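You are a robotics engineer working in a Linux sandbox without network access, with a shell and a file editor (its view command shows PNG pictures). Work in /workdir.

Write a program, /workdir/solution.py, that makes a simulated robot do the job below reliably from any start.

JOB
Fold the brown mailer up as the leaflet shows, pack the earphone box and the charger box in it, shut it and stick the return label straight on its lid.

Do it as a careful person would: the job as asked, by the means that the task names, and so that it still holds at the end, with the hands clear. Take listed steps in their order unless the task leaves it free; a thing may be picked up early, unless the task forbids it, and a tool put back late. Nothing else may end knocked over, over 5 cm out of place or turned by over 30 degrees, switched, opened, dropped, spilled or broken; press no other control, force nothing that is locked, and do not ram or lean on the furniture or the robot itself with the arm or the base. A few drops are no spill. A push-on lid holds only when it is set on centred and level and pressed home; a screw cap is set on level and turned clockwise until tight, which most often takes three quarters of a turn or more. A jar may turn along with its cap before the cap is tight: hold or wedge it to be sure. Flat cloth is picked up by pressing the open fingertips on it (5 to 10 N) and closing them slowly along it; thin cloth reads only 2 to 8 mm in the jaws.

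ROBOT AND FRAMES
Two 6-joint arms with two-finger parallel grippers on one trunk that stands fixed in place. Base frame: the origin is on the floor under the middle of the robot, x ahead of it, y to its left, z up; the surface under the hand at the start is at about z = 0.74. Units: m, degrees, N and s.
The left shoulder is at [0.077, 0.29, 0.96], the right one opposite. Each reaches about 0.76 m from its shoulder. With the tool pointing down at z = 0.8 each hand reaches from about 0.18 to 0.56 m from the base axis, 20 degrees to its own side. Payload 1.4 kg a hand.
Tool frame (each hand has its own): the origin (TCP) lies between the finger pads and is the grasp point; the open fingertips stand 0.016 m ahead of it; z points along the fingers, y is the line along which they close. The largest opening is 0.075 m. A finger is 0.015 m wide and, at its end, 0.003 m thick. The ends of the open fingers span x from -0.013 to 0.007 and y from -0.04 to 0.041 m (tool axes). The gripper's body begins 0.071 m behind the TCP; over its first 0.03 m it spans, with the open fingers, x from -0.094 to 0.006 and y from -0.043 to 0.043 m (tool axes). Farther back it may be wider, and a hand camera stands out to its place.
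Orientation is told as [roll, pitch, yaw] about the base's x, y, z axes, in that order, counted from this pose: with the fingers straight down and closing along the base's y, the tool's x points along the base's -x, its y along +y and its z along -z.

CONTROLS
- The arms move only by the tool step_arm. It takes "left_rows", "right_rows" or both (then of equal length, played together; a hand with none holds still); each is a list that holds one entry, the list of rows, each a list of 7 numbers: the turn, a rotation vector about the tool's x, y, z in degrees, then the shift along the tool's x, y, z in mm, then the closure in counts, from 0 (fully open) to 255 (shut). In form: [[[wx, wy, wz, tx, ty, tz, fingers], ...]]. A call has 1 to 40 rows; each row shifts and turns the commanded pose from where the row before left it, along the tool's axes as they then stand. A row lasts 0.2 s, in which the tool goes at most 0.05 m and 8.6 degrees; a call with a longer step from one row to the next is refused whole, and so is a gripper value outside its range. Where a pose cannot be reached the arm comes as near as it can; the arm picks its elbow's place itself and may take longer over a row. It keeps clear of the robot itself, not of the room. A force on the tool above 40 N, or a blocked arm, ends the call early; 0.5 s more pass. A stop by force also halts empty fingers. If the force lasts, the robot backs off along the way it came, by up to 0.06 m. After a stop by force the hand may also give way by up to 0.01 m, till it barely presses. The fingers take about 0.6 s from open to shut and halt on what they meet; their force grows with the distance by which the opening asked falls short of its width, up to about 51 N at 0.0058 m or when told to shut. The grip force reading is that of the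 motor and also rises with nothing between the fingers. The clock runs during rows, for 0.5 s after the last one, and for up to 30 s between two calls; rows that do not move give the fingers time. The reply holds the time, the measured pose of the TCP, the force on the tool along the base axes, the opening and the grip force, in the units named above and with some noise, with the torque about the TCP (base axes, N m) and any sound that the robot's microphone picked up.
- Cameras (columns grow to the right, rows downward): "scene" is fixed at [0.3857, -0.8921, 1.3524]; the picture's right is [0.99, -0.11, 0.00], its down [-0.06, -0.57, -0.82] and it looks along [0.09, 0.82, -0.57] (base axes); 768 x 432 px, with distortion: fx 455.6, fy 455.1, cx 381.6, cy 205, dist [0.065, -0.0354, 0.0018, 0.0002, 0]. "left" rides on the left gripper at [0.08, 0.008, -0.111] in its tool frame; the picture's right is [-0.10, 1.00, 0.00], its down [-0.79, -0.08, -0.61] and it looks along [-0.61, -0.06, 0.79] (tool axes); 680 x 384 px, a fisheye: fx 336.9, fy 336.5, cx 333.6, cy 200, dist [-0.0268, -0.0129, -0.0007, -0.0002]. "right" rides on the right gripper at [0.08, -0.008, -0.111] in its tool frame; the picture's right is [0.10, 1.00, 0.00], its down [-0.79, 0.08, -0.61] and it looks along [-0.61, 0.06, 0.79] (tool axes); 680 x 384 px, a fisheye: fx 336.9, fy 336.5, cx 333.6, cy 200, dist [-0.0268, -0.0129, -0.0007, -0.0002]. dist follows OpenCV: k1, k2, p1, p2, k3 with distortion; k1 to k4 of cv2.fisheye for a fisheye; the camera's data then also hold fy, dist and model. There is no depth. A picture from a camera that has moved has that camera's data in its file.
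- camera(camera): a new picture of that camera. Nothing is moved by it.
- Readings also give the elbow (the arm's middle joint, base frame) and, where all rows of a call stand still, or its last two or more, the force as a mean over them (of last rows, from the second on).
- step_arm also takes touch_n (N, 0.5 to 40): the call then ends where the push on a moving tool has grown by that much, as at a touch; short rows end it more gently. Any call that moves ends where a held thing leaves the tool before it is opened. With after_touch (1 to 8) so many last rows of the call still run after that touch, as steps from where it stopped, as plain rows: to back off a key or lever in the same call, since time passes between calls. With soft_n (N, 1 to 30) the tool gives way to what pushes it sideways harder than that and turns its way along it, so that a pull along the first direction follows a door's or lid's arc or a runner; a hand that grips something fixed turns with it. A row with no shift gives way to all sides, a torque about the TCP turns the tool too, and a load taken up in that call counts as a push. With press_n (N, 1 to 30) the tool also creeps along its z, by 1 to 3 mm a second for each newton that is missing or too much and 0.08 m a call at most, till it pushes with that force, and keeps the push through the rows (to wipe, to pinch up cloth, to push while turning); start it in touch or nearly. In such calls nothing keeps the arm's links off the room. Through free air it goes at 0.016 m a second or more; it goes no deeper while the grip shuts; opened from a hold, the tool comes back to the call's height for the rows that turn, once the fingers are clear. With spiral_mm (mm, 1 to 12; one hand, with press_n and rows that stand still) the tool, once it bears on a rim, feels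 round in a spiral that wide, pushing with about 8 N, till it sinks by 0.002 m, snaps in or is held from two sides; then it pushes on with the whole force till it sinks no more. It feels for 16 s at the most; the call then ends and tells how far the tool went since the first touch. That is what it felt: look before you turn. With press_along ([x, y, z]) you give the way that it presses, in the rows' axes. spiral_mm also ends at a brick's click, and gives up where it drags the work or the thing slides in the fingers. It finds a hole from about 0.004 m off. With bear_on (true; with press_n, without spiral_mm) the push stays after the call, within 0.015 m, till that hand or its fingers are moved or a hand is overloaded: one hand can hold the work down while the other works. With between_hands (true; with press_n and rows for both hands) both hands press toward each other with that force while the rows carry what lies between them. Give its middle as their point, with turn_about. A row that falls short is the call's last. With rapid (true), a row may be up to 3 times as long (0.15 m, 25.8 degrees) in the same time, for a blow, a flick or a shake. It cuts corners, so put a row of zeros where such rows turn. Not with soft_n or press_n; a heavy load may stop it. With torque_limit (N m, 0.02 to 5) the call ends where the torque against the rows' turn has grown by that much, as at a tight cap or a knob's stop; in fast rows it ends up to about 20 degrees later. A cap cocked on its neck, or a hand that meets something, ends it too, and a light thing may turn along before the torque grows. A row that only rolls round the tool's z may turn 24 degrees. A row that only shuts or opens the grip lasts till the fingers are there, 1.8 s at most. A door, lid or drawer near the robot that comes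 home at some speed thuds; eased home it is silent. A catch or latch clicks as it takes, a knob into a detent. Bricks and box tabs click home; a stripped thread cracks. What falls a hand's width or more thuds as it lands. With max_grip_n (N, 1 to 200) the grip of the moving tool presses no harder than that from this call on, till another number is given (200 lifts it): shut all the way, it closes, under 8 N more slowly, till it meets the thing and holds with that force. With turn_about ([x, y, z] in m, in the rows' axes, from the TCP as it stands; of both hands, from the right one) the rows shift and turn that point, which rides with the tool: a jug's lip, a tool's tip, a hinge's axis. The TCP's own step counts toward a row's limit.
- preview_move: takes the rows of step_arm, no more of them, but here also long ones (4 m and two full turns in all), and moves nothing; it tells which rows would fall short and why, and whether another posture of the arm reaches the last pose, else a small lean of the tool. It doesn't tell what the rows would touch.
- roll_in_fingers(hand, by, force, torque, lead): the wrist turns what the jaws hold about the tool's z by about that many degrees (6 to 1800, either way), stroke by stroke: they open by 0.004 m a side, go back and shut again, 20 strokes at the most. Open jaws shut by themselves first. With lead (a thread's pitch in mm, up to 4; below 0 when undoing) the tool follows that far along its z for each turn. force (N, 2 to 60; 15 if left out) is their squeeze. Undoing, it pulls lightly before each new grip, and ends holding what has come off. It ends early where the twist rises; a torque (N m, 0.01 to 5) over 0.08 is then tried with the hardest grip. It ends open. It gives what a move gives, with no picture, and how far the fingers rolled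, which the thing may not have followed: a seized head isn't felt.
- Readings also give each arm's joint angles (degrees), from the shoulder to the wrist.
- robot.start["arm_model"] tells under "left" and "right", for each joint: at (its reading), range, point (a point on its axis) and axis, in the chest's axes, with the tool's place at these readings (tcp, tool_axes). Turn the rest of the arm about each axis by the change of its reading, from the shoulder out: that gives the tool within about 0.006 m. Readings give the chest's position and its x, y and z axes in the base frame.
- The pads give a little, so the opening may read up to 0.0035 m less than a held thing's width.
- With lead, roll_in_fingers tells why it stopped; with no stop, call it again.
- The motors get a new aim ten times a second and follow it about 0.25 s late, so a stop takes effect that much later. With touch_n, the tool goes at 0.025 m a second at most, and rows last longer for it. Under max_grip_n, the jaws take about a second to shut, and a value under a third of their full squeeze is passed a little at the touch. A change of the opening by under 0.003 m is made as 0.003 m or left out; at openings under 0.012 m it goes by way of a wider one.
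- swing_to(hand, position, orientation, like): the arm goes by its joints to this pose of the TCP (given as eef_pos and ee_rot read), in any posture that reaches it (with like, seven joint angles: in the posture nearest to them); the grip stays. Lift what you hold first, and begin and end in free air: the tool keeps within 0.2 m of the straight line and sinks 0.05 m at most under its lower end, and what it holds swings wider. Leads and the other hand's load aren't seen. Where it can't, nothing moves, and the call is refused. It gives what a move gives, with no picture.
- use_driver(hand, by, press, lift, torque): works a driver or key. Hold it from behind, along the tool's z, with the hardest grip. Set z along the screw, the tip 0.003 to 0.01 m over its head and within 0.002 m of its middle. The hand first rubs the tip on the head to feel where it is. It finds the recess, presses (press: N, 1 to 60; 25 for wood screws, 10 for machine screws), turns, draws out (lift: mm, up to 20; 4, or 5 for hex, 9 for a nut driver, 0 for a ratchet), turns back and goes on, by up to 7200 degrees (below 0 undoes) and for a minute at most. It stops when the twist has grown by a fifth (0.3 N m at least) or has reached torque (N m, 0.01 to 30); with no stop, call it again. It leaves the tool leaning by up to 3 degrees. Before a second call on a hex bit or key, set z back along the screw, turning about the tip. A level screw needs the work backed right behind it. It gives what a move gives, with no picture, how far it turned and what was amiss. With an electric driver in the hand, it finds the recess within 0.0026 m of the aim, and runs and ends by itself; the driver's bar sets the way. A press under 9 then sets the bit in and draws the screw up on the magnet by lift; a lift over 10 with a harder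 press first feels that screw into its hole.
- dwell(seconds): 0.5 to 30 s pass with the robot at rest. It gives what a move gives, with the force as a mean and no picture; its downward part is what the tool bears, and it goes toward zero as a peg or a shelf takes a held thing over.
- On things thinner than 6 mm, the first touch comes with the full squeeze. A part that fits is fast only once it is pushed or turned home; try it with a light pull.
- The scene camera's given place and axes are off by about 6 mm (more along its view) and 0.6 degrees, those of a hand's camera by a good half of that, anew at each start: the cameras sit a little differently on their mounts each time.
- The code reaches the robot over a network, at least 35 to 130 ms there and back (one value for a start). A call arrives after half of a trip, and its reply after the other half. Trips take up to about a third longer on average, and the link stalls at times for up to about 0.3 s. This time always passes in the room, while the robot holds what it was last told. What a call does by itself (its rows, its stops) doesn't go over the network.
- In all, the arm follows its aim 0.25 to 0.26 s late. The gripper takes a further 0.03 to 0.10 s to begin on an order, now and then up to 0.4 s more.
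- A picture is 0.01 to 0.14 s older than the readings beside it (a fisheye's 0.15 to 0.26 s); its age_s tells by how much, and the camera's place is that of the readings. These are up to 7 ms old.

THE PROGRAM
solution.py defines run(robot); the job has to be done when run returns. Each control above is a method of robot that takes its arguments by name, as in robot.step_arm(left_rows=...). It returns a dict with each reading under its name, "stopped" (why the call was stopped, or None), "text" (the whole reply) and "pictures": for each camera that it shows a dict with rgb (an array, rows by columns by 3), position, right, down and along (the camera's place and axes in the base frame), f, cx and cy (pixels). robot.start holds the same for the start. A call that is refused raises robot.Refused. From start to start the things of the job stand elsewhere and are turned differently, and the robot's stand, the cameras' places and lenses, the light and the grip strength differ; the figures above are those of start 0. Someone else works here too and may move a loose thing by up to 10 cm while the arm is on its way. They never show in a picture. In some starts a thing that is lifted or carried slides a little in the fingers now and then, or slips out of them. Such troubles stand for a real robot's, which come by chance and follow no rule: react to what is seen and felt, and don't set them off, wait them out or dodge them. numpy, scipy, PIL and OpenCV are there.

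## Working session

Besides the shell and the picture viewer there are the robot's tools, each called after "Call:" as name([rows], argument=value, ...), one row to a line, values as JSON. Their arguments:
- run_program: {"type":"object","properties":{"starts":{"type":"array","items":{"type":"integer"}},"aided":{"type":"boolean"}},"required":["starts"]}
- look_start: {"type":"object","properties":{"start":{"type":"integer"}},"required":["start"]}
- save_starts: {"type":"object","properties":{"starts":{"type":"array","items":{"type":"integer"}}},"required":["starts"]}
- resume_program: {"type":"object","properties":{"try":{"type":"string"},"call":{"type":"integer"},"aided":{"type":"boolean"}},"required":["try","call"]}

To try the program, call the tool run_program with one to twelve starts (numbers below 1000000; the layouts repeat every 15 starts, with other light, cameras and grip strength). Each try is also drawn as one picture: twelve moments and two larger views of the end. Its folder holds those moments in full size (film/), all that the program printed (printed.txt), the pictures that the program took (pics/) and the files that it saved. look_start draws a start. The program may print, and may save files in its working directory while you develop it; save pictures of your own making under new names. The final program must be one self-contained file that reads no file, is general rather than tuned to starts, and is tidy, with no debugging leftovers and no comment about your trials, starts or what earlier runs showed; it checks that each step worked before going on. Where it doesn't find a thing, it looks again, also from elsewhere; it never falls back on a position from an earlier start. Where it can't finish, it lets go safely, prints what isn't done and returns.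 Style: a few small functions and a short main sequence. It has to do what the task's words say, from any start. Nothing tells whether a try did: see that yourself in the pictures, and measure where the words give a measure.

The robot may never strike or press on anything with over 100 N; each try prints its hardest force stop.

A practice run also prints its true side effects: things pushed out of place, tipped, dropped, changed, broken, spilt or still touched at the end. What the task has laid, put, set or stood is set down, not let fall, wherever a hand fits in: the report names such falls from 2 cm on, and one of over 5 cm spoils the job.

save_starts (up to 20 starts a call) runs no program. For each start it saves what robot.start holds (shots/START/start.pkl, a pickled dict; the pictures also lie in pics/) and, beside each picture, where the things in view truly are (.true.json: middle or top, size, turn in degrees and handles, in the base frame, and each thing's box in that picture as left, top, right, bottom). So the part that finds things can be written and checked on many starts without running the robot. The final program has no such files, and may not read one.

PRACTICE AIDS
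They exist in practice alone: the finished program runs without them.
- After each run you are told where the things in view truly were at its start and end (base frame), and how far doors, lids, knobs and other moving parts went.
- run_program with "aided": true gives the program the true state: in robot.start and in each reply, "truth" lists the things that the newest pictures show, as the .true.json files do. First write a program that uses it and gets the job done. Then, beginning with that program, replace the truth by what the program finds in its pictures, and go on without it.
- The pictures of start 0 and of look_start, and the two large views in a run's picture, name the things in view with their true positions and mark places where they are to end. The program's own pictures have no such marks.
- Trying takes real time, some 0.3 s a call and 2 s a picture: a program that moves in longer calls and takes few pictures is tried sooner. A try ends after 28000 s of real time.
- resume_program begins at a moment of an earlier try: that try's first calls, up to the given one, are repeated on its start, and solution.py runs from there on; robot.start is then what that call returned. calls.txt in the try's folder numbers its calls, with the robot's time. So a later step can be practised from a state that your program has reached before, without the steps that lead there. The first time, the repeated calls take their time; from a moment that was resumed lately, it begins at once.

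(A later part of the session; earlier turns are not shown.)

```bash
cd /workdir && ls && wc -l core.py model.py see.py job.py plan.py ops.py main.py dev.py mock.py
```

```text
__pycache__
clear.py
core.py
dev.py
ikt.py
job.py
main.py
mock.py
mock2.py
mocks.sh
model.py
mont.py
old
ops.py
p.sh
pics
plan.py
runs
search.py
see.py
shots
solution.py
st.py
start0
state
t1.py
t10.py
t2.py
t3.py
t4.py
t5.py
t6.py
t7.py
t8.py
t9.py
top.py
tt.py
   292 core.py
   139 model.py
   146 see.py
   233 job.py
   346 plan.py
   591 ops.py
    51 main.py
    97 dev.py
    68 mock.py
  1963 total
```

```bash
cd /workdir && cat core.py
```

```text
import cv2
import numpy as np
from scipy.optimize import least_squares
from scipy.spatial import cKDTree
from scipy.spatial.transform import Rotation

TABLE = 0.74
CARD = 0.003
MM = 0.001
DOWN = np.diag([-1.0, 1.0, -1.0])
FRICTION = np.radians([.25, .68, .55, .35, .42, .36])
STIFFNESS = np.array([80, 80, 80, 10, 10, 10.])
EFFORT = np.array([4, 5, 4, 2, 2, 1.2]) / STIFFNESS
SAG = np.radians([0, .05, .22, .45, .1, .1])
NATURAL = np.array([[0, -1, 0], [-1, 0, 0], [0, 0, -1.]])
OPEN, SHUT = 0, 255


class Failed(Exception):
    pass


# ---------------------------------------------------------------- geometry

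def turn(vector):
    return cv2.Rodrigues(np.asarray(vector, float))[0]


def turn_of(R):
    return Rotation.from_matrix(R[:3, :3]).as_rotvec()


def rx(deg):
    return turn([np.radians(deg), 0, 0])


def ry(deg):
    return turn([0, np.radians(deg), 0])


def rz(deg):
    return turn([0, 0, np.radians(deg)])


def pose(R=np.eye(3), p=(0, 0, 0)):
    M = np.eye(4)
    M[:3, :3], M[:3, 3] = R, p
    return M


def hinged(R, point):
    """A turn about a point that is given in mm."""
    return pose(R, (np.eye(3) - R) @ point * MM)


def inv(M):
    return pose(M[:3, :3].T, -M[:3, :3].T @ M[:3, 3])


def apply(M, points):
    return np.asarray(points, float) @ M[:3, :3].T + M[:3, 3]


def nudge(M, six):
    return M @ pose(turn(six[3:]), six[:3])


def blend(A, B, t):
    return pose(turn(turn_of(B @ inv(A)) * t) @ A[:3, :3], A[:3, 3] + (B[:3, 3] - A[:3, 3]) * t)


def unit(v):
    v = np.asarray(v, float)
    return v / np.linalg.norm(v, axis=-1, keepdims=True)


def frame(columns):
    U, _, V = np.linalg.svd(np.array(columns, float).T)
    return U @ V


def heading(M):
    return np.degrees(np.arctan2(M[1, 0], M[0, 0]))


def wrap(deg, period=360):
    return (deg + period / 2) % period - period / 2


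# ---------------------------------------------------------------- arms

def hand_points(opening=60):
    """Points on the gripper, its camera and the wrist, in the tool's frame."""
    finger = [(6, 3, 16), (-6, 3, 16), (6, 7, -2), (-23, 6, -2), (6, 13, -22), (-45, 14, -25), (6, 24, -50), (-100, 6, -50)]
    rest = [(6, 45, -80), (-47, 45, -80), (-100, 45, -80), (45, 8, -103), (85, 20, -98), (85, 20, -124), (-44, 30, -150), (-14, 15, -210), (-74, 15, -210)]
    return MM * np.array([(x, side * y, z) for x, y, z in [(x, y + opening / 2, z) for x, y, z in finger] + rest for side in (-1, 1)])


class Arm:
    """Kinematics of one arm, with the calibration from read to true joint angles."""

    def __init__(self, start, side):
        model, real = start['arm_model'][side], [0, 1, 3, 4, 5, 6]
        chest = np.array(start['chest position'])
        self.side = side
        self.sign = 1 if side == 'left' else -1
        self.q0 = np.radians(model['at'])[real]
        self.range = np.radians(model['range'])[real]
        self.points = np.array(model['point'])[real] + chest
        self.axes = unit(np.array(model['axis'])[real])
        self.tool = pose(frame(model['tool_axes']), model['tcp'] + chest)
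        self.offset = np.zeros(6)
        self.grip, self.unsure = OPEN, False
        self.q = self.q0
        self.read(start)
        self.mount = self.given_mount = inv(self.reading) @ camera_pose(start['pictures'][side])
        self.take_up()

    def chain(self, q):
        M, axes, points = np.eye(4), [], []
        for axis, point, angle in zip(self.axes, self.points, q - self.q0):
            axes.append(M[:3, :3] @ axis)
            points.append(apply(M, point))
            R = turn(axis * angle)
            M = M @ pose(R, point - R @ point)
        return M @ self.tool, np.array(axes), np.array(points)

    def fk(self, q):
        return self.chain(q)[0]

    def ik(self, M, q, bias=0.0, margin=.025):
        """Joint angles near q for the tool pose M, and the error that is left (m); the place counts before the turn."""
        weight = np.array([1, 1, 1, .05, .05, .05])
        low, high = self.range[:, 0] + bias + margin, self.range[:, 1] + bias - margin
        q = np.clip(q, low, high)
        for _ in range(40):
            F, axes, points = self.chain(q)
            error = np.r_[M[:3, 3] - F[:3, 3], turn_of(M @ inv(F))] * weight
            J = np.vstack([np.cross(axes, F[:3, 3] - points).T, axes.T]) * weight[:, None]
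            for _ in range(2):
                step = np.linalg.solve(J.T @ J + (1e-6 + error @ error) * np.eye(6), J.T @ error)
                J[:, (q <= low) & (step < 0) | (q >= high) & (step > 0)] = 0
            if np.abs(step).max() < 5e-5:
                break
            q = np.clip(q + step * min(1, .5 / np.abs(step).max()), low, high)
        return q, np.linalg.norm(error)

    def bias(self, q):
        """True less read joint angles: the offsets, and the sag under the arm's own weight."""
        F, axes, p = self.chain(q)
        loads = [((p[1] + p[2]) / 2, 14, 2), ((p[2] + p[3]) / 2, 10, 3), (p[4], 4.5, 4), ((2 * p[5] + F[:3, 3]) / 3, 9, 6)]
        torque = sum((np.cross(at - p, [0, 0, -weight]) * axes).sum(1) * (np.arange(6) < n) for at, weight, n in loads)
        return self.offset + SAG * torque

    def read(self, reply):
        R = Rotation.from_euler('xyz', reply[self.side + '_ee_rot'], degrees=True).as_matrix() @ DOWN
        self.reading = pose(R, reply[self.side + '_eef_pos'])
        self.q = self.ik(self.reading, np.radians(reply[self.side + '_joint angles'])[[0, 1, 3, 4, 5, 6]], margin=-.1)[0]
        self.opening = reply[self.side + '_opening']
        self.force = np.array(reply[self.side + '_contact_force'])
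        self.torque = np.array(reply[self.side + '_ft_torque'])

    def take_up(self):
        """Goes on from where the arm stands, after its commanded pose was set to that."""
        self.aim, self.wanted = self.reading, self.q
        self.lead, self.push, self.extra = np.zeros((3, 6))

    def deflection(self, q, wrench, point):
        """How far the joints give under a force and torque at this point of the tool."""
        F, axes, points = self.chain(q)
        return (np.cross(axes, apply(F, point) - points) @ wrench[:3] + axes @ wrench[3:]) / STIFFNESS

    def guess_aim(self):
        """Reckons the commanded pose from the motors' load, after a row fell short."""
        self.aim = self.fk(self.q - self.deflection(self.q, np.r_[self.force, self.torque], (0, 0, 0)))
        self.unsure = True

    @property
    def now(self):
        return self.fk(self.q + self.bias(self.q))

    @property
    def goal(self):
        return self.fk(self.wanted + self.bias(self.wanted))

    def room(self, M):
        """How far (about, in mm) each of these tool poses keeps from the joints' limits, full stretch and the trunk."""
        x, z = M[..., :3, 0], M[..., :3, 2]
        wrist = M[..., :3, 3] - .1663 * z - .044 * x - (*self.points[0, :2], self.points[1, 2])
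        way = np.arctan2(wrist[..., 1], wrist[..., 0])
        (x0, x1), (z0, z1) = [(v[..., 0] * np.cos(way) + v[..., 1] * np.sin(way), v[..., 1] * np.cos(way) - v[..., 0] * np.sin(way)) for v in (x, z)]
        tilt = np.arctan2(z0, z[..., 2])
        out, up = np.hypot(wrist[..., 0], wrist[..., 1]) - .02 - .074 * np.sin(tilt), wrist[..., 2] - .074 * np.cos(tilt)
        bend = np.arccos(np.clip((out ** 2 + up ** 2 - .1333) / .1332, -1, 1))
        q2, q3, q5 = np.arctan2(out, up) - np.arctan2(np.sin(bend), 1.047 + np.cos(bend)), bend + .24, np.arccos(-self.sign * z1)
        q = np.stack([-self.sign * way, q2, q3, wrap(tilt - q2 - q3, 2 * np.pi), q5,
                      np.arctan2(-self.sign * x1, (x0 * np.cos(tilt) - x[..., 2] * np.sin(tilt)) * np.sin(q5))], -1) - self.offset
        joints = np.degrees(np.minimum(q - self.range[:, 0], self.range[:, 1] - q)).min(-1)
        ahead, height = (M[..., i, :3] @ hand_points().T + M[..., i, 3:] for i in (0, 2))
        trunk = np.maximum(ahead - .178, np.minimum(ahead - .14, height - .865)).min(-1)
        self.parts = q, 2 * (joints - 2), (.511 - np.hypot(out, up)) / MM, trunk / MM  #dev
        return np.minimum(2 * (joints - 2), np.minimum(.511 - np.hypot(out, up), trunk) / MM)

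    def advance(self, M, push):
        """The step of the command that takes the tool to the true pose M, pushing with that force.

        Each joint is led by its friction."""
        bias = self.bias(self.wanted)
        q, self.shortfall = self.ik(M, self.wanted + bias, bias)
        q = q - bias
        self.lead = np.clip(self.lead + 4 * (q - self.wanted), -FRICTION, FRICTION)
        load = self.deflection(q, push, (0, 0, .016))
        aim = self.fk(np.clip(q + self.lead + load + self.extra, self.range[:, 0] + .01, self.range[:, 1] - .01))
        step = inv(self.aim) @ aim
        self.aim, self.wanted, self.push = aim, q, push
        return step

    def rows(self, step, parts):
        poses = [blend(np.eye(4), step, i / parts) for i in range(parts + 1)]
        steps = [inv(A) @ B for A, B in zip(poses, poses[1:])]
        return [[*np.degrees(turn_of(S)).tolist(), *(S[:3, 3] / MM).tolist(), self.grip] for S in steps]


# ---------------------------------------------------------------- cameras

def camera_pose(picture):
    return pose(frame([picture['right'], picture['down'], picture['along']]), picture['position'])


def project(picture, camera, points):
    x, y, z = apply(inv(camera), np.atleast_2d(points)).T
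    k = picture['dist']
    if picture['model'] == 'fisheye':
        r = np.hypot(x, y) + 1e-12
        angle = np.arctan2(r, z)
        a2 = np.minimum(angle, 1.4) ** 2
        scale = angle * (1 + a2 * (k[0] + a2 * (k[1] + a2 * (k[2] + a2 * k[3])))) / r
        x, y = x * scale, y * scale
    else:
        x, y = x / np.maximum(z, 1e-3), y / np.maximum(z, 1e-3)
        r2 = np.minimum(x * x + y * y, 1.5)
        scale = 1 + r2 * (k[0] + r2 * (k[1] + r2 * k[4]))
        x, y = (x * scale + 2 * k[2] * x * y + k[3] * (r2 + 2 * x * x),
                y * scale + 2 * k[3] * x * y + k[2] * (r2 + 2 * y * y))
    return np.c_[picture['f'] * x + picture['cx'], picture['fy'] * y + picture['cy']]


def rays(picture, camera, pixels):
    K = np.array([[picture['f'], 0, picture['cx']], [0, picture['fy'], picture['cy']], [0, 0, 1]])
    undo = cv2.fisheye.undistortPoints if picture['model'] == 'fisheye' else cv2.undistortPoints
    xy = undo(np.asarray(pixels, float).reshape(-1, 1, 2), K, np.array(picture['dist'], float)).reshape(-1, 2)
    return unit(np.c_[xy, np.ones(len(xy))] @ camera[:3, :3].T)


def on_level(picture, camera, pixels, z):
    v = rays(picture, camera, pixels)
    return camera[:3, 3] + v * ((z - camera[2, 3]) / v[:, 2:])


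def sample(image, pixels):
    pixels = pixels.astype(np.float32)
    return cv2.remap(image, pixels[..., 0], pixels[..., 1], cv2.INTER_LINEAR, borderValue=(np.nan,) * 3)


def mount_shift(pictures, arm):
    """How far the hand camera sits from its given place, from where the open fingertips show against a light ground."""
    picture, zoom, tips = pictures[0], 6, []
    greys = np.sort([p['raw'].mean(2, dtype=np.float32) for p in pictures], 0)
    grey = cv2.GaussianBlur(greys[-3:].mean(0), (0, 0), .5)
    for side in (-1, 1):
        u, v = project(picture, arm.given_mount, [.0065, side * .0385, .015])[0].astype(int) - (35, 30)
        patch = cv2.resize(grey[v:v + 70, u:u + 70], None, fx=zoom, fy=zoom, interpolation=cv2.INTER_CUBIC)
        dark = patch < (np.percentile(patch, 3) + np.median(patch)) / 2
        _, labels, stats, _ = cv2.connectedComponentsWithStats(dark.astype(np.uint8))
        rows, columns = np.nonzero(labels == 1 + stats[1:, 4].argmax())
        top = np.array([columns[rows < rows.min() + 3 * zoom].mean(), rows.min()])
        tips.append((top + .5) / zoom - .5 + (u, v))
    a, b = rays(picture, arm.given_mount, tips)
    depth = np.linalg.lstsq(np.c_[-a, b], [0, .0782, 0], rcond=None)[0]
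    return (.0065, 0, .015) - arm.given_mount[:3, 3] - (a * depth[0] + b * depth[1]) / 2


def hidden(picture, arm):
    """The pixels of a hand camera that show its own gripper or lie outside its lens."""
    mask = np.ones(picture['rgb'].shape[:2], np.uint8)
    cv2.circle(mask, (int(picture['cx']), int(picture['cy'])), 355, 0, -1)
    half, outline = arm.opening / 2 / MM, [(6.5, 0, 16), (6.5, 3, 16), (6.5, 27, -50), (-50, 16, -31), (-6, 0, 16), (-100, 0, -50), (6.5, 0, -67)]
    parts = [[(x, side * (half + y), z) for x, y, z in outline] for side in (-1, 1)]
    parts.append([(x, y, z) for x in (-94, 6) for y in (-48, 48) for z in (-60, -80)])
    for part in parts:
        cv2.fillPoly(mask, [cv2.convexHull(project(picture, arm.mount, np.array(part) * MM).astype(np.int32))], 1)
    return cv2.dilate(mask, np.ones((7, 7))) > 0
```

```bash
cd /workdir && cat model.py see.py
```

```text
from core import *

# ---------------------------------------------------------------- the mailer
# Its frame: X to the right, Y from the front wall to the lid, Z up from the table; lengths in mm.


def both_halves(half):
    return half + [(-x, y) for x, y in half[::-1] if x]


def make_panels():
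    """Each panel of the flat blank: its parent, the way it extends, its crease's place, its outline."""
    panels = {
        'base': (None, (0, 0), 0, both_halves([(93.3, -56.5), (93.3, 56.5)])),
        'front': ('base', (0, -1), 56.5, both_halves([(0, -112.5), (7, -115.5), (10, -123), (90, -123), (90, -56.5)])),
        'back': ('base', (0, 1), 56.5, both_halves([(90, 56.5), (90, 123.5)])),
        'lid': ('back', (0, 1), 123.5, both_halves([(82.5, 123.5), (82.5, 233.5)])),
        'flap': ('lid', (0, 1), 233.5, both_halves([(77, 233.5), (77, 275), (74, 285), (67, 292), (57, 294.5)]))}
    ear = [(90, 59.5), (138, 59.5), (141, 62.5), (141, 105.5), (116, 120), (90, 120.5)]
    inner = [(167.1, 53.5), (230.5, 50.7), (230.5, 40), (233.5, 39), (233.5, 21), (230.5, 20)]
    for side, sign in (('right', 1), ('left', -1)):
        for name, parent, crease, outline in (
                ('front ear', 'front', 90, [(x, -y) for x, y in ear]),
                ('back ear', 'back', 90, ear),
                ('outer', 'base', 93.3, [(93.3, -58), (160.3, -57.7), (160.3, 57.7), (93.3, 58)]),
                ('top', side + ' outer', 160.3, [(160.3, -53.5), (167.1, -53.5), (167.1, 53.5), (160.3, 53.5)]),
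                ('inner', side + ' top', 167.1, inner + [(x, -y) for x, y in inner[::-1]]),
                ('wing', 'lid', 82.3, [(82.3, 127), (102, 133.3), (122, 150), (139, 173), (139, 206), (82.3, 226)])):
            panels[side + ' ' + name] = (parent, (sign, 0), crease, [(sign * x, y) for x, y in outline])
    return panels


def make_rim():
    """Points along all outlines: the panel's number, the point, and the outline's direction there."""
    owner, points, along = [], [], []
    for number, (*_, outline) in enumerate(PANELS.values()):
        for a, b in zip(np.array(outline), np.roll(outline, -1, 0)):
            count = int(np.ceil(np.linalg.norm(b - a) / 5))
            for t in (np.arange(count) + .5) / count:
                owner.append(number)
                points.append([*(a + (b - a) * t) * MM, 0])
                along.append([*unit(b - a), 0])
    return np.array(owner), np.array(points), np.array(along)


PANELS = make_panels()
OWNER, RIM, ALONG = make_rim()


def fold(angles):
    """Where each panel goes when the creases stand at these angles."""
    places = {}
    for name, (parent, way, crease, _) in PANELS.items():
        R = turn(np.radians(angles.get(name, 0)) * np.array([way[1], -way[0], 0]))
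        point = np.array([way[0] * crease * MM, way[1] * crease * MM, CARD / 2])
        places[name] = places.get(parent, np.eye(4)) @ pose(R, point - R @ point)
    return places


def carry(angles, owner, points):
    M = np.array(list(fold(angles).values()))[owner]
    return np.einsum('nij,nj->ni', M[:, :3, :3], points) + M[:, :3, 3]


def silhouette(picture, camera, angles):
    """The rim points that bound the mailer in the picture: owners, flat points, pixels and outward normals."""
    owner, points = np.r_[OWNER, OWNER], np.r_[RIM, RIM + (0, 0, CARD)]
    pixels = project(picture, camera, carry(angles, owner, points))
    ahead = project(picture, camera, carry(angles, owner, points + np.r_[ALONG, ALONG] * MM))
    normals = unit(ahead - pixels + 1e-9)[:, ::-1] * (1, -1)
    zoom = 2
    mask = np.zeros(np.array(picture['rgb'].shape[:2]) * zoom, np.uint8)
    for number in range(len(PANELS)):
        low, high = np.rint(pixels[owner == number] * zoom * 8).clip(-1e5, 1e5).astype(np.int32).reshape(2, -1, 2)
        for polygon in (low, high, (low + high) // 2):
            cv2.fillPoly(mask, [polygon], 1, shift=3)
        for a, b in zip(low, high):
            cv2.line(mask, a, b, 1, 1, shift=3)
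    mask = cv2.morphologyEx(mask, cv2.MORPH_CLOSE, np.ones((9, 9))).astype(np.float32)
    across = sample(mask, (pixels[:, None] + normals[:, None] * np.array([-4, -1.2, 1.2, 4])[:, None]) * zoom)
    normals *= np.where(across[:, :1] > across[:, 3:], 1, -1)
    keep = (np.minimum(across[:, :2].sum(1), across[:, 2:].sum(1)) < .3) & (np.abs(across[:, 0] - across[:, 3]) > .9)
    keep &= ((pixels - np.roll(pixels, len(RIM), 0)) * normals).sum(1) >= 0
    return owner[keep], points[keep], pixels[keep], normals[keep]


def brownness(rgb):
    return (rgb[..., 0] - rgb[..., 2]) / (rgb.sum(-1) + .15)


def card_edges(brown, bright, pixels, normals, reach):
    """How far along each normal the card ends, and whether such an end was found."""
    steps = np.arange(-reach - 3, reach + 3.01, .5)
    line = pixels[:, None] + normals[:, None] * steps[:, None]
    w, v = sample(brown, line), sample(bright, line)
    drop = np.nan_to_num(w[:, 4:-8] - w[:, 8:-4]) * (v[:, 12:] > .5 * v[:, :-12]) * (w[:, :-12] > .08) * (w[:, 12:] < .075)
    i, k = np.arange(len(pixels)), drop.argmax(1).clip(1, drop.shape[1] - 2)
    a, b, c = drop[i, k - 1], drop[i, k], drop[i, k + 1]
    return steps[6:-6][k] + .25 * (a - c) / np.minimum(a - 2 * b + c, -1e-6), (b > .04) & (b >= np.maximum(a, c))


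def track(picture, camera, angles, loose, sway, slide, reaches):
    """Fits the card's edges in the picture, given the camera's pose in the mailer's frame.

    The camera may be off by sway (mm, degrees), the mailer may have slid on the table by slide (mm, degrees)
    and the loose creases may be off by so many degrees. Gives the camera's pose, the mailer's slide,
    the creases' angles, and the number of edge points that fit."""
    rgb = cv2.GaussianBlur(picture['rgb'], (0, 0), .7)
    brown, bright = brownness(rgb), rgb.mean(2)
    spread = np.r_[[sway[0] * MM] * 3, [np.radians(sway[1])] * 3, [slide[0] * MM] * 2, np.radians([slide[1], *loose.values()])]
    x, count, share = np.zeros(len(spread)), 0, 0

    def state(x):
        slid = pose(turn((0, 0, x[8])), (x[6], x[7], 0))
        turned = {name: angles.get(name, 0) + np.degrees(a) for name, a in zip(loose, x[9:])}
        return inv(slid) @ nudge(camera, x[:6]), slid, {**angles, **turned}

    for reach in reaches:
        owner, points, pixels, normals = silhouette(picture, *state(x)[::2])
        if len(owner) < 20:
            break
        shift, found = card_edges(brown, bright, pixels, normals, reach)
        target = pixels + normals * shift[:, None]

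        def miss(x):
            C, _, A = state(x)
            return ((project(picture, C, carry(A, owner, points)) - target) * normals).sum(1)

        J = (np.array([miss(x + 1e-5 * e) for e in np.eye(len(x))]) - miss(x)).T / 1e-5
        prior = np.diag((max(1.5, reach / 2) / spread) ** 2)
        for _ in range(4):
            r = miss(x)
            weight = found / (1 + (r / max(.7, reach / 5)) ** 2)
            x = x - np.linalg.solve(J.T @ (J * weight[:, None]) + prior, J.T @ (weight * r) + prior @ x)
        count = int((found & (np.abs(miss(x)) < 1)).sum())
        share = count / max(1, np.isfinite(sample(brown, pixels[:, None])).sum())
        track.info = owner, pixels, normals, found, miss(x)
    track.share = share
    return (*state(x), count, share)
from model import *

# ---------------------------------------------------------------- finding things
BOXES = {'earphone box': (50, 88, 18), 'charger box': (46, 80, 20)}
LABEL = (60, 85, 75)
WORKPLACE = (.1, -.65), (.95, .5)


def from_above(picture, height, corners, cell):
    """The picture laid out on a level this many mm over the table: the cells' places and colours."""
    xs, ys = (np.arange(a, b, cell * MM) for a, b in zip(*corners))
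    grid = np.stack(np.meshgrid(xs, ys, [TABLE + height * MM], indexing='ij'), -1)[:, :, 0]
    pixels = project(picture, picture['pose'], grid.reshape(-1, 3)).reshape(len(xs), len(ys), 2)
    return grid, sample(picture['rgb'], pixels)


def table_colour(picture):
    """The colour in which this camera shows the bare table, the bluest of the large light surfaces."""
    rgb = cv2.GaussianBlur(picture['rgb'].astype(np.float32), (0, 0), 2)
    seen = from_above({**picture, 'rgb': rgb, 'pose': camera_pose(picture)}, 0, ((.34, -.38), (.64, .15)), 5)[1].reshape(-1, 3)
    seen = seen[np.isfinite(seen[:, 0])]
    seen = seen if len(seen) > 500 else rgb[::8, ::8].reshape(-1, 3)
    seen = seen[seen.sum(1) > .55 * np.percentile(seen.sum(1), 90)]
    seen = seen[np.abs(brownness(seen) - np.percentile(brownness(seen), 12)) < .03]
    return (np.median(seen / seen.sum(1, keepdims=True), 0) * np.percentile(seen.sum(1), 70)).astype(np.float32)


def likeness(name, rgb, cell):
    """How much each cell looks like the thing, from -1 to 1; 0 where nothing can be told."""
    def shaped(image, how, size):
        return cv2.morphologyEx(np.nan_to_num(image, nan=-1), how, np.ones((size // cell | 1,) * 2))

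    r, g, b = np.moveaxis(rgb / (rgb.sum(-1, keepdims=True) + .1), -1, 0)
    bright = rgb.mean(-1)
    if name == 'mailer':
        like = np.minimum(r - b - .08, .3 - r + b) * 30 * (bright > .3)
    elif name == 'label':
        like = shaped(np.minimum((bright - .65) * 4, (.12 - np.abs(r - b)) * 20), cv2.MORPH_CLOSE, 4)
        like *= shaped(bright, cv2.MORPH_OPEN, 22) < .6
    else:
        like = np.minimum(g - r - .07, .12 - np.abs(g - b)) * 25 if name == 'earphone box' else np.minimum(r - b - .26, r - g - .16) * 25
        like = shaped(like, cv2.MORPH_CLOSE, 14)
    return np.where(np.isfinite(bright), like.clip(-1, 1), 0).astype(np.float32)


def match(grid, image, outlines, yaws, ring):
    """The score and the pose at which the outlines (mm, by yaw) hold the most of the image, and a ring round them the least."""
    cell, best = (grid[1, 0, 0] - grid[0, 0, 0]) / MM, (-1, None)
    for yaw in yaws:
        polygons = outlines(yaw)
        half = int((max(np.abs(p).max() for p in polygons) + ring) / cell) + 1
        inside = np.zeros((2 * half + 1,) * 2, np.uint8)
        for p in polygons:
            cv2.fillPoly(inside, [np.rint((p[:, ::-1] / cell + half) * 16).astype(np.int32)], 1, shift=4)
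        around = (cv2.distanceTransform(1 - inside, cv2.DIST_L2, 3) * cell <= ring) - inside
        stencil = np.float32(inside - 1. * around)
        fit = cv2.filter2D(image, -1, stencil / np.abs(stencil).sum(), borderType=cv2.BORDER_CONSTANT)
        if fit.max() > best[0]:
            best = fit.max(), pose(rz(yaw), (*grid.reshape(-1, 3)[fit.argmax(), :2], TABLE))
    return best


def rectangle(width, length, z=0):
    return np.array([(x * width / 2, y * length / 2, z) for x, y in ((1, 1), (1, -1), (-1, -1), (-1, 1))])


def cast(picture, place, points, height):
    """Where the camera sees points (mm, from this place on the table) on a level of this height."""
    eye = (picture['pose'] - place)[:3, 3] / MM
    return (eye + (points - eye) * (eye[2] - height) / np.maximum(eye[2] - points[:, 2:], .3 * eye[2]))[:, :2]


def find_mailer(picture, angles, near=None):
    """The score and the pose of the mailer: anywhere, or turned about like this pose."""
    grid, rgb = from_above(picture, 0, ((0, -.75), (.95, .45)), 6)
    panels = [apply(M, np.pad(PANELS[name][3], ((0, 0), (0, 1))) * MM) / MM for name, M in fold(angles).items()]
    yaws = range(0, 360, 4) if near is None else heading(near) + np.arange(-24, 25, 3)
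    for _ in range(1 + bool(angles)):
        place = pose(p=(.4, -.15, TABLE)) if near is None else near
        score, near = match(grid, likeness('mailer', rgb, 6), lambda yaw: [cast(picture, place, p @ rz(yaw).T, 0) for p in panels], yaws, 25)
    return score, near


def find(picture, name, corners=WORKPLACE):
    """The score and the pose of a small box or of the label; its Y runs along the thing, away from the robot."""
    width, length, height = BOXES.get(name, LABEL)
    grid, rgb = from_above(picture, height, corners, 3)
    _, found = match(grid, likeness(name, rgb, 3), lambda yaw: [(rectangle(width, length) @ rz(yaw).T)[:, :2]], range(-180, 0, 9), 15)
    body = np.r_[rectangle(width, length, height), rectangle(width, length, 0 if name in BOXES else height)]

    def silhouette(yaw):
        return [cv2.convexHull(np.float32(cast(picture, found, body @ rz(yaw).T, height)))[:, 0]]

    grid, rgb = from_above(picture, height, (found[:2, 3] - .09, found[:2, 3] + .09), 1)
    return match(grid, likeness(name, rgb, 1), silhouette, heading(found) + np.arange(-10, 11), 12)


def find_edge(pictures, outward, span, turns):
    """The frame, with X outward, of the nearest long straight line where the bare table ends; None if there is none."""
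    found = []
    for yaw in outward + np.array(turns):
        F = pose(rz(yaw), (.47, -.1, 0))
        votes = 0
        for picture in pictures:
            grid, rgb = from_above({**picture, 'pose': inv(F) @ picture['pose']}, 0, ((span[0] - .02, -.25), (span[1], .25)), 3)
            rgb = cv2.blur(rgb, (3, 1))
            inner, outer = rgb[:-4], rgb[4:]
            bare = (np.abs(brownness(inner)) < .025) & (inner.mean(-1) > .55)
            darker = outer.mean(-1) < .75 * inner.mean(-1) if outward else False
            other = (brownness(outer) - brownness(inner) > .028) & (brownness(outer) < (.4 if outward == 90 else .09)) if outward in (0, 90) else False
            votes = votes + (bare & (darker | other))
        share = np.convolve(np.minimum(votes, 1).mean(1), np.ones(3) / 3, 'same')
        found += [(s, d, F @ pose(p=(d, 0, TABLE))) for s, d in zip(share, grid[2:-2, 0, 0])]
    top = max(s for s, *_ in found)
    first = min(d for s, d, _ in found if s >= .6 * top)
    find_edge.top = top  #dev
    return max((f for f in found if f[1] < first + .03), key=lambda f: f[0])[2] if top > .2 else None


def outside(place, points, low, high):
    """How far (mm) the points are outside a block that spans from low to high in this frame."""
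    local = apply(inv(place), points) / MM
    beyond = np.maximum(low - local, local - high)
    return np.linalg.norm(np.maximum(beyond, 0), axis=-1) + np.minimum(beyond.max(-1), 0)


class Site:
    """The table's edges and the things that stand on it."""

    def __init__(self):
        self.things, self.edges = {}, {}

    def support(self, points):
        """How far (mm) the points are from dropping off the table."""
        return np.min([-apply(inv(F), points)[..., 0] for name, F in self.edges.items() if name != 'leaflet'], 0) / MM

    def clearance(self, points, boxes=(), feeder=True, leaflet=True):
        """How far (mm) the points keep from the leaflet, the label feeder and these small boxes."""
        ahead, _, up = np.moveaxis(apply(inv(self.edges['leaflet']), points) / MM, -1, 0)
        gaps = [.45 * up - ahead] * leaflet
        if feeder:
            gaps += [outside(self.things['label'], points, *block) for block in (((-60, -19, -200), (60, 99, 75)), ((-30, -43, 65), (30, 0, 80)))]
        for name in boxes:
            width, length, height = BOXES[name]
            gaps.append(outside(self.things[name], points, (-width / 2, -length / 2, -200), (width / 2, length / 2, height)))
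        return np.min(gaps, 0)
```

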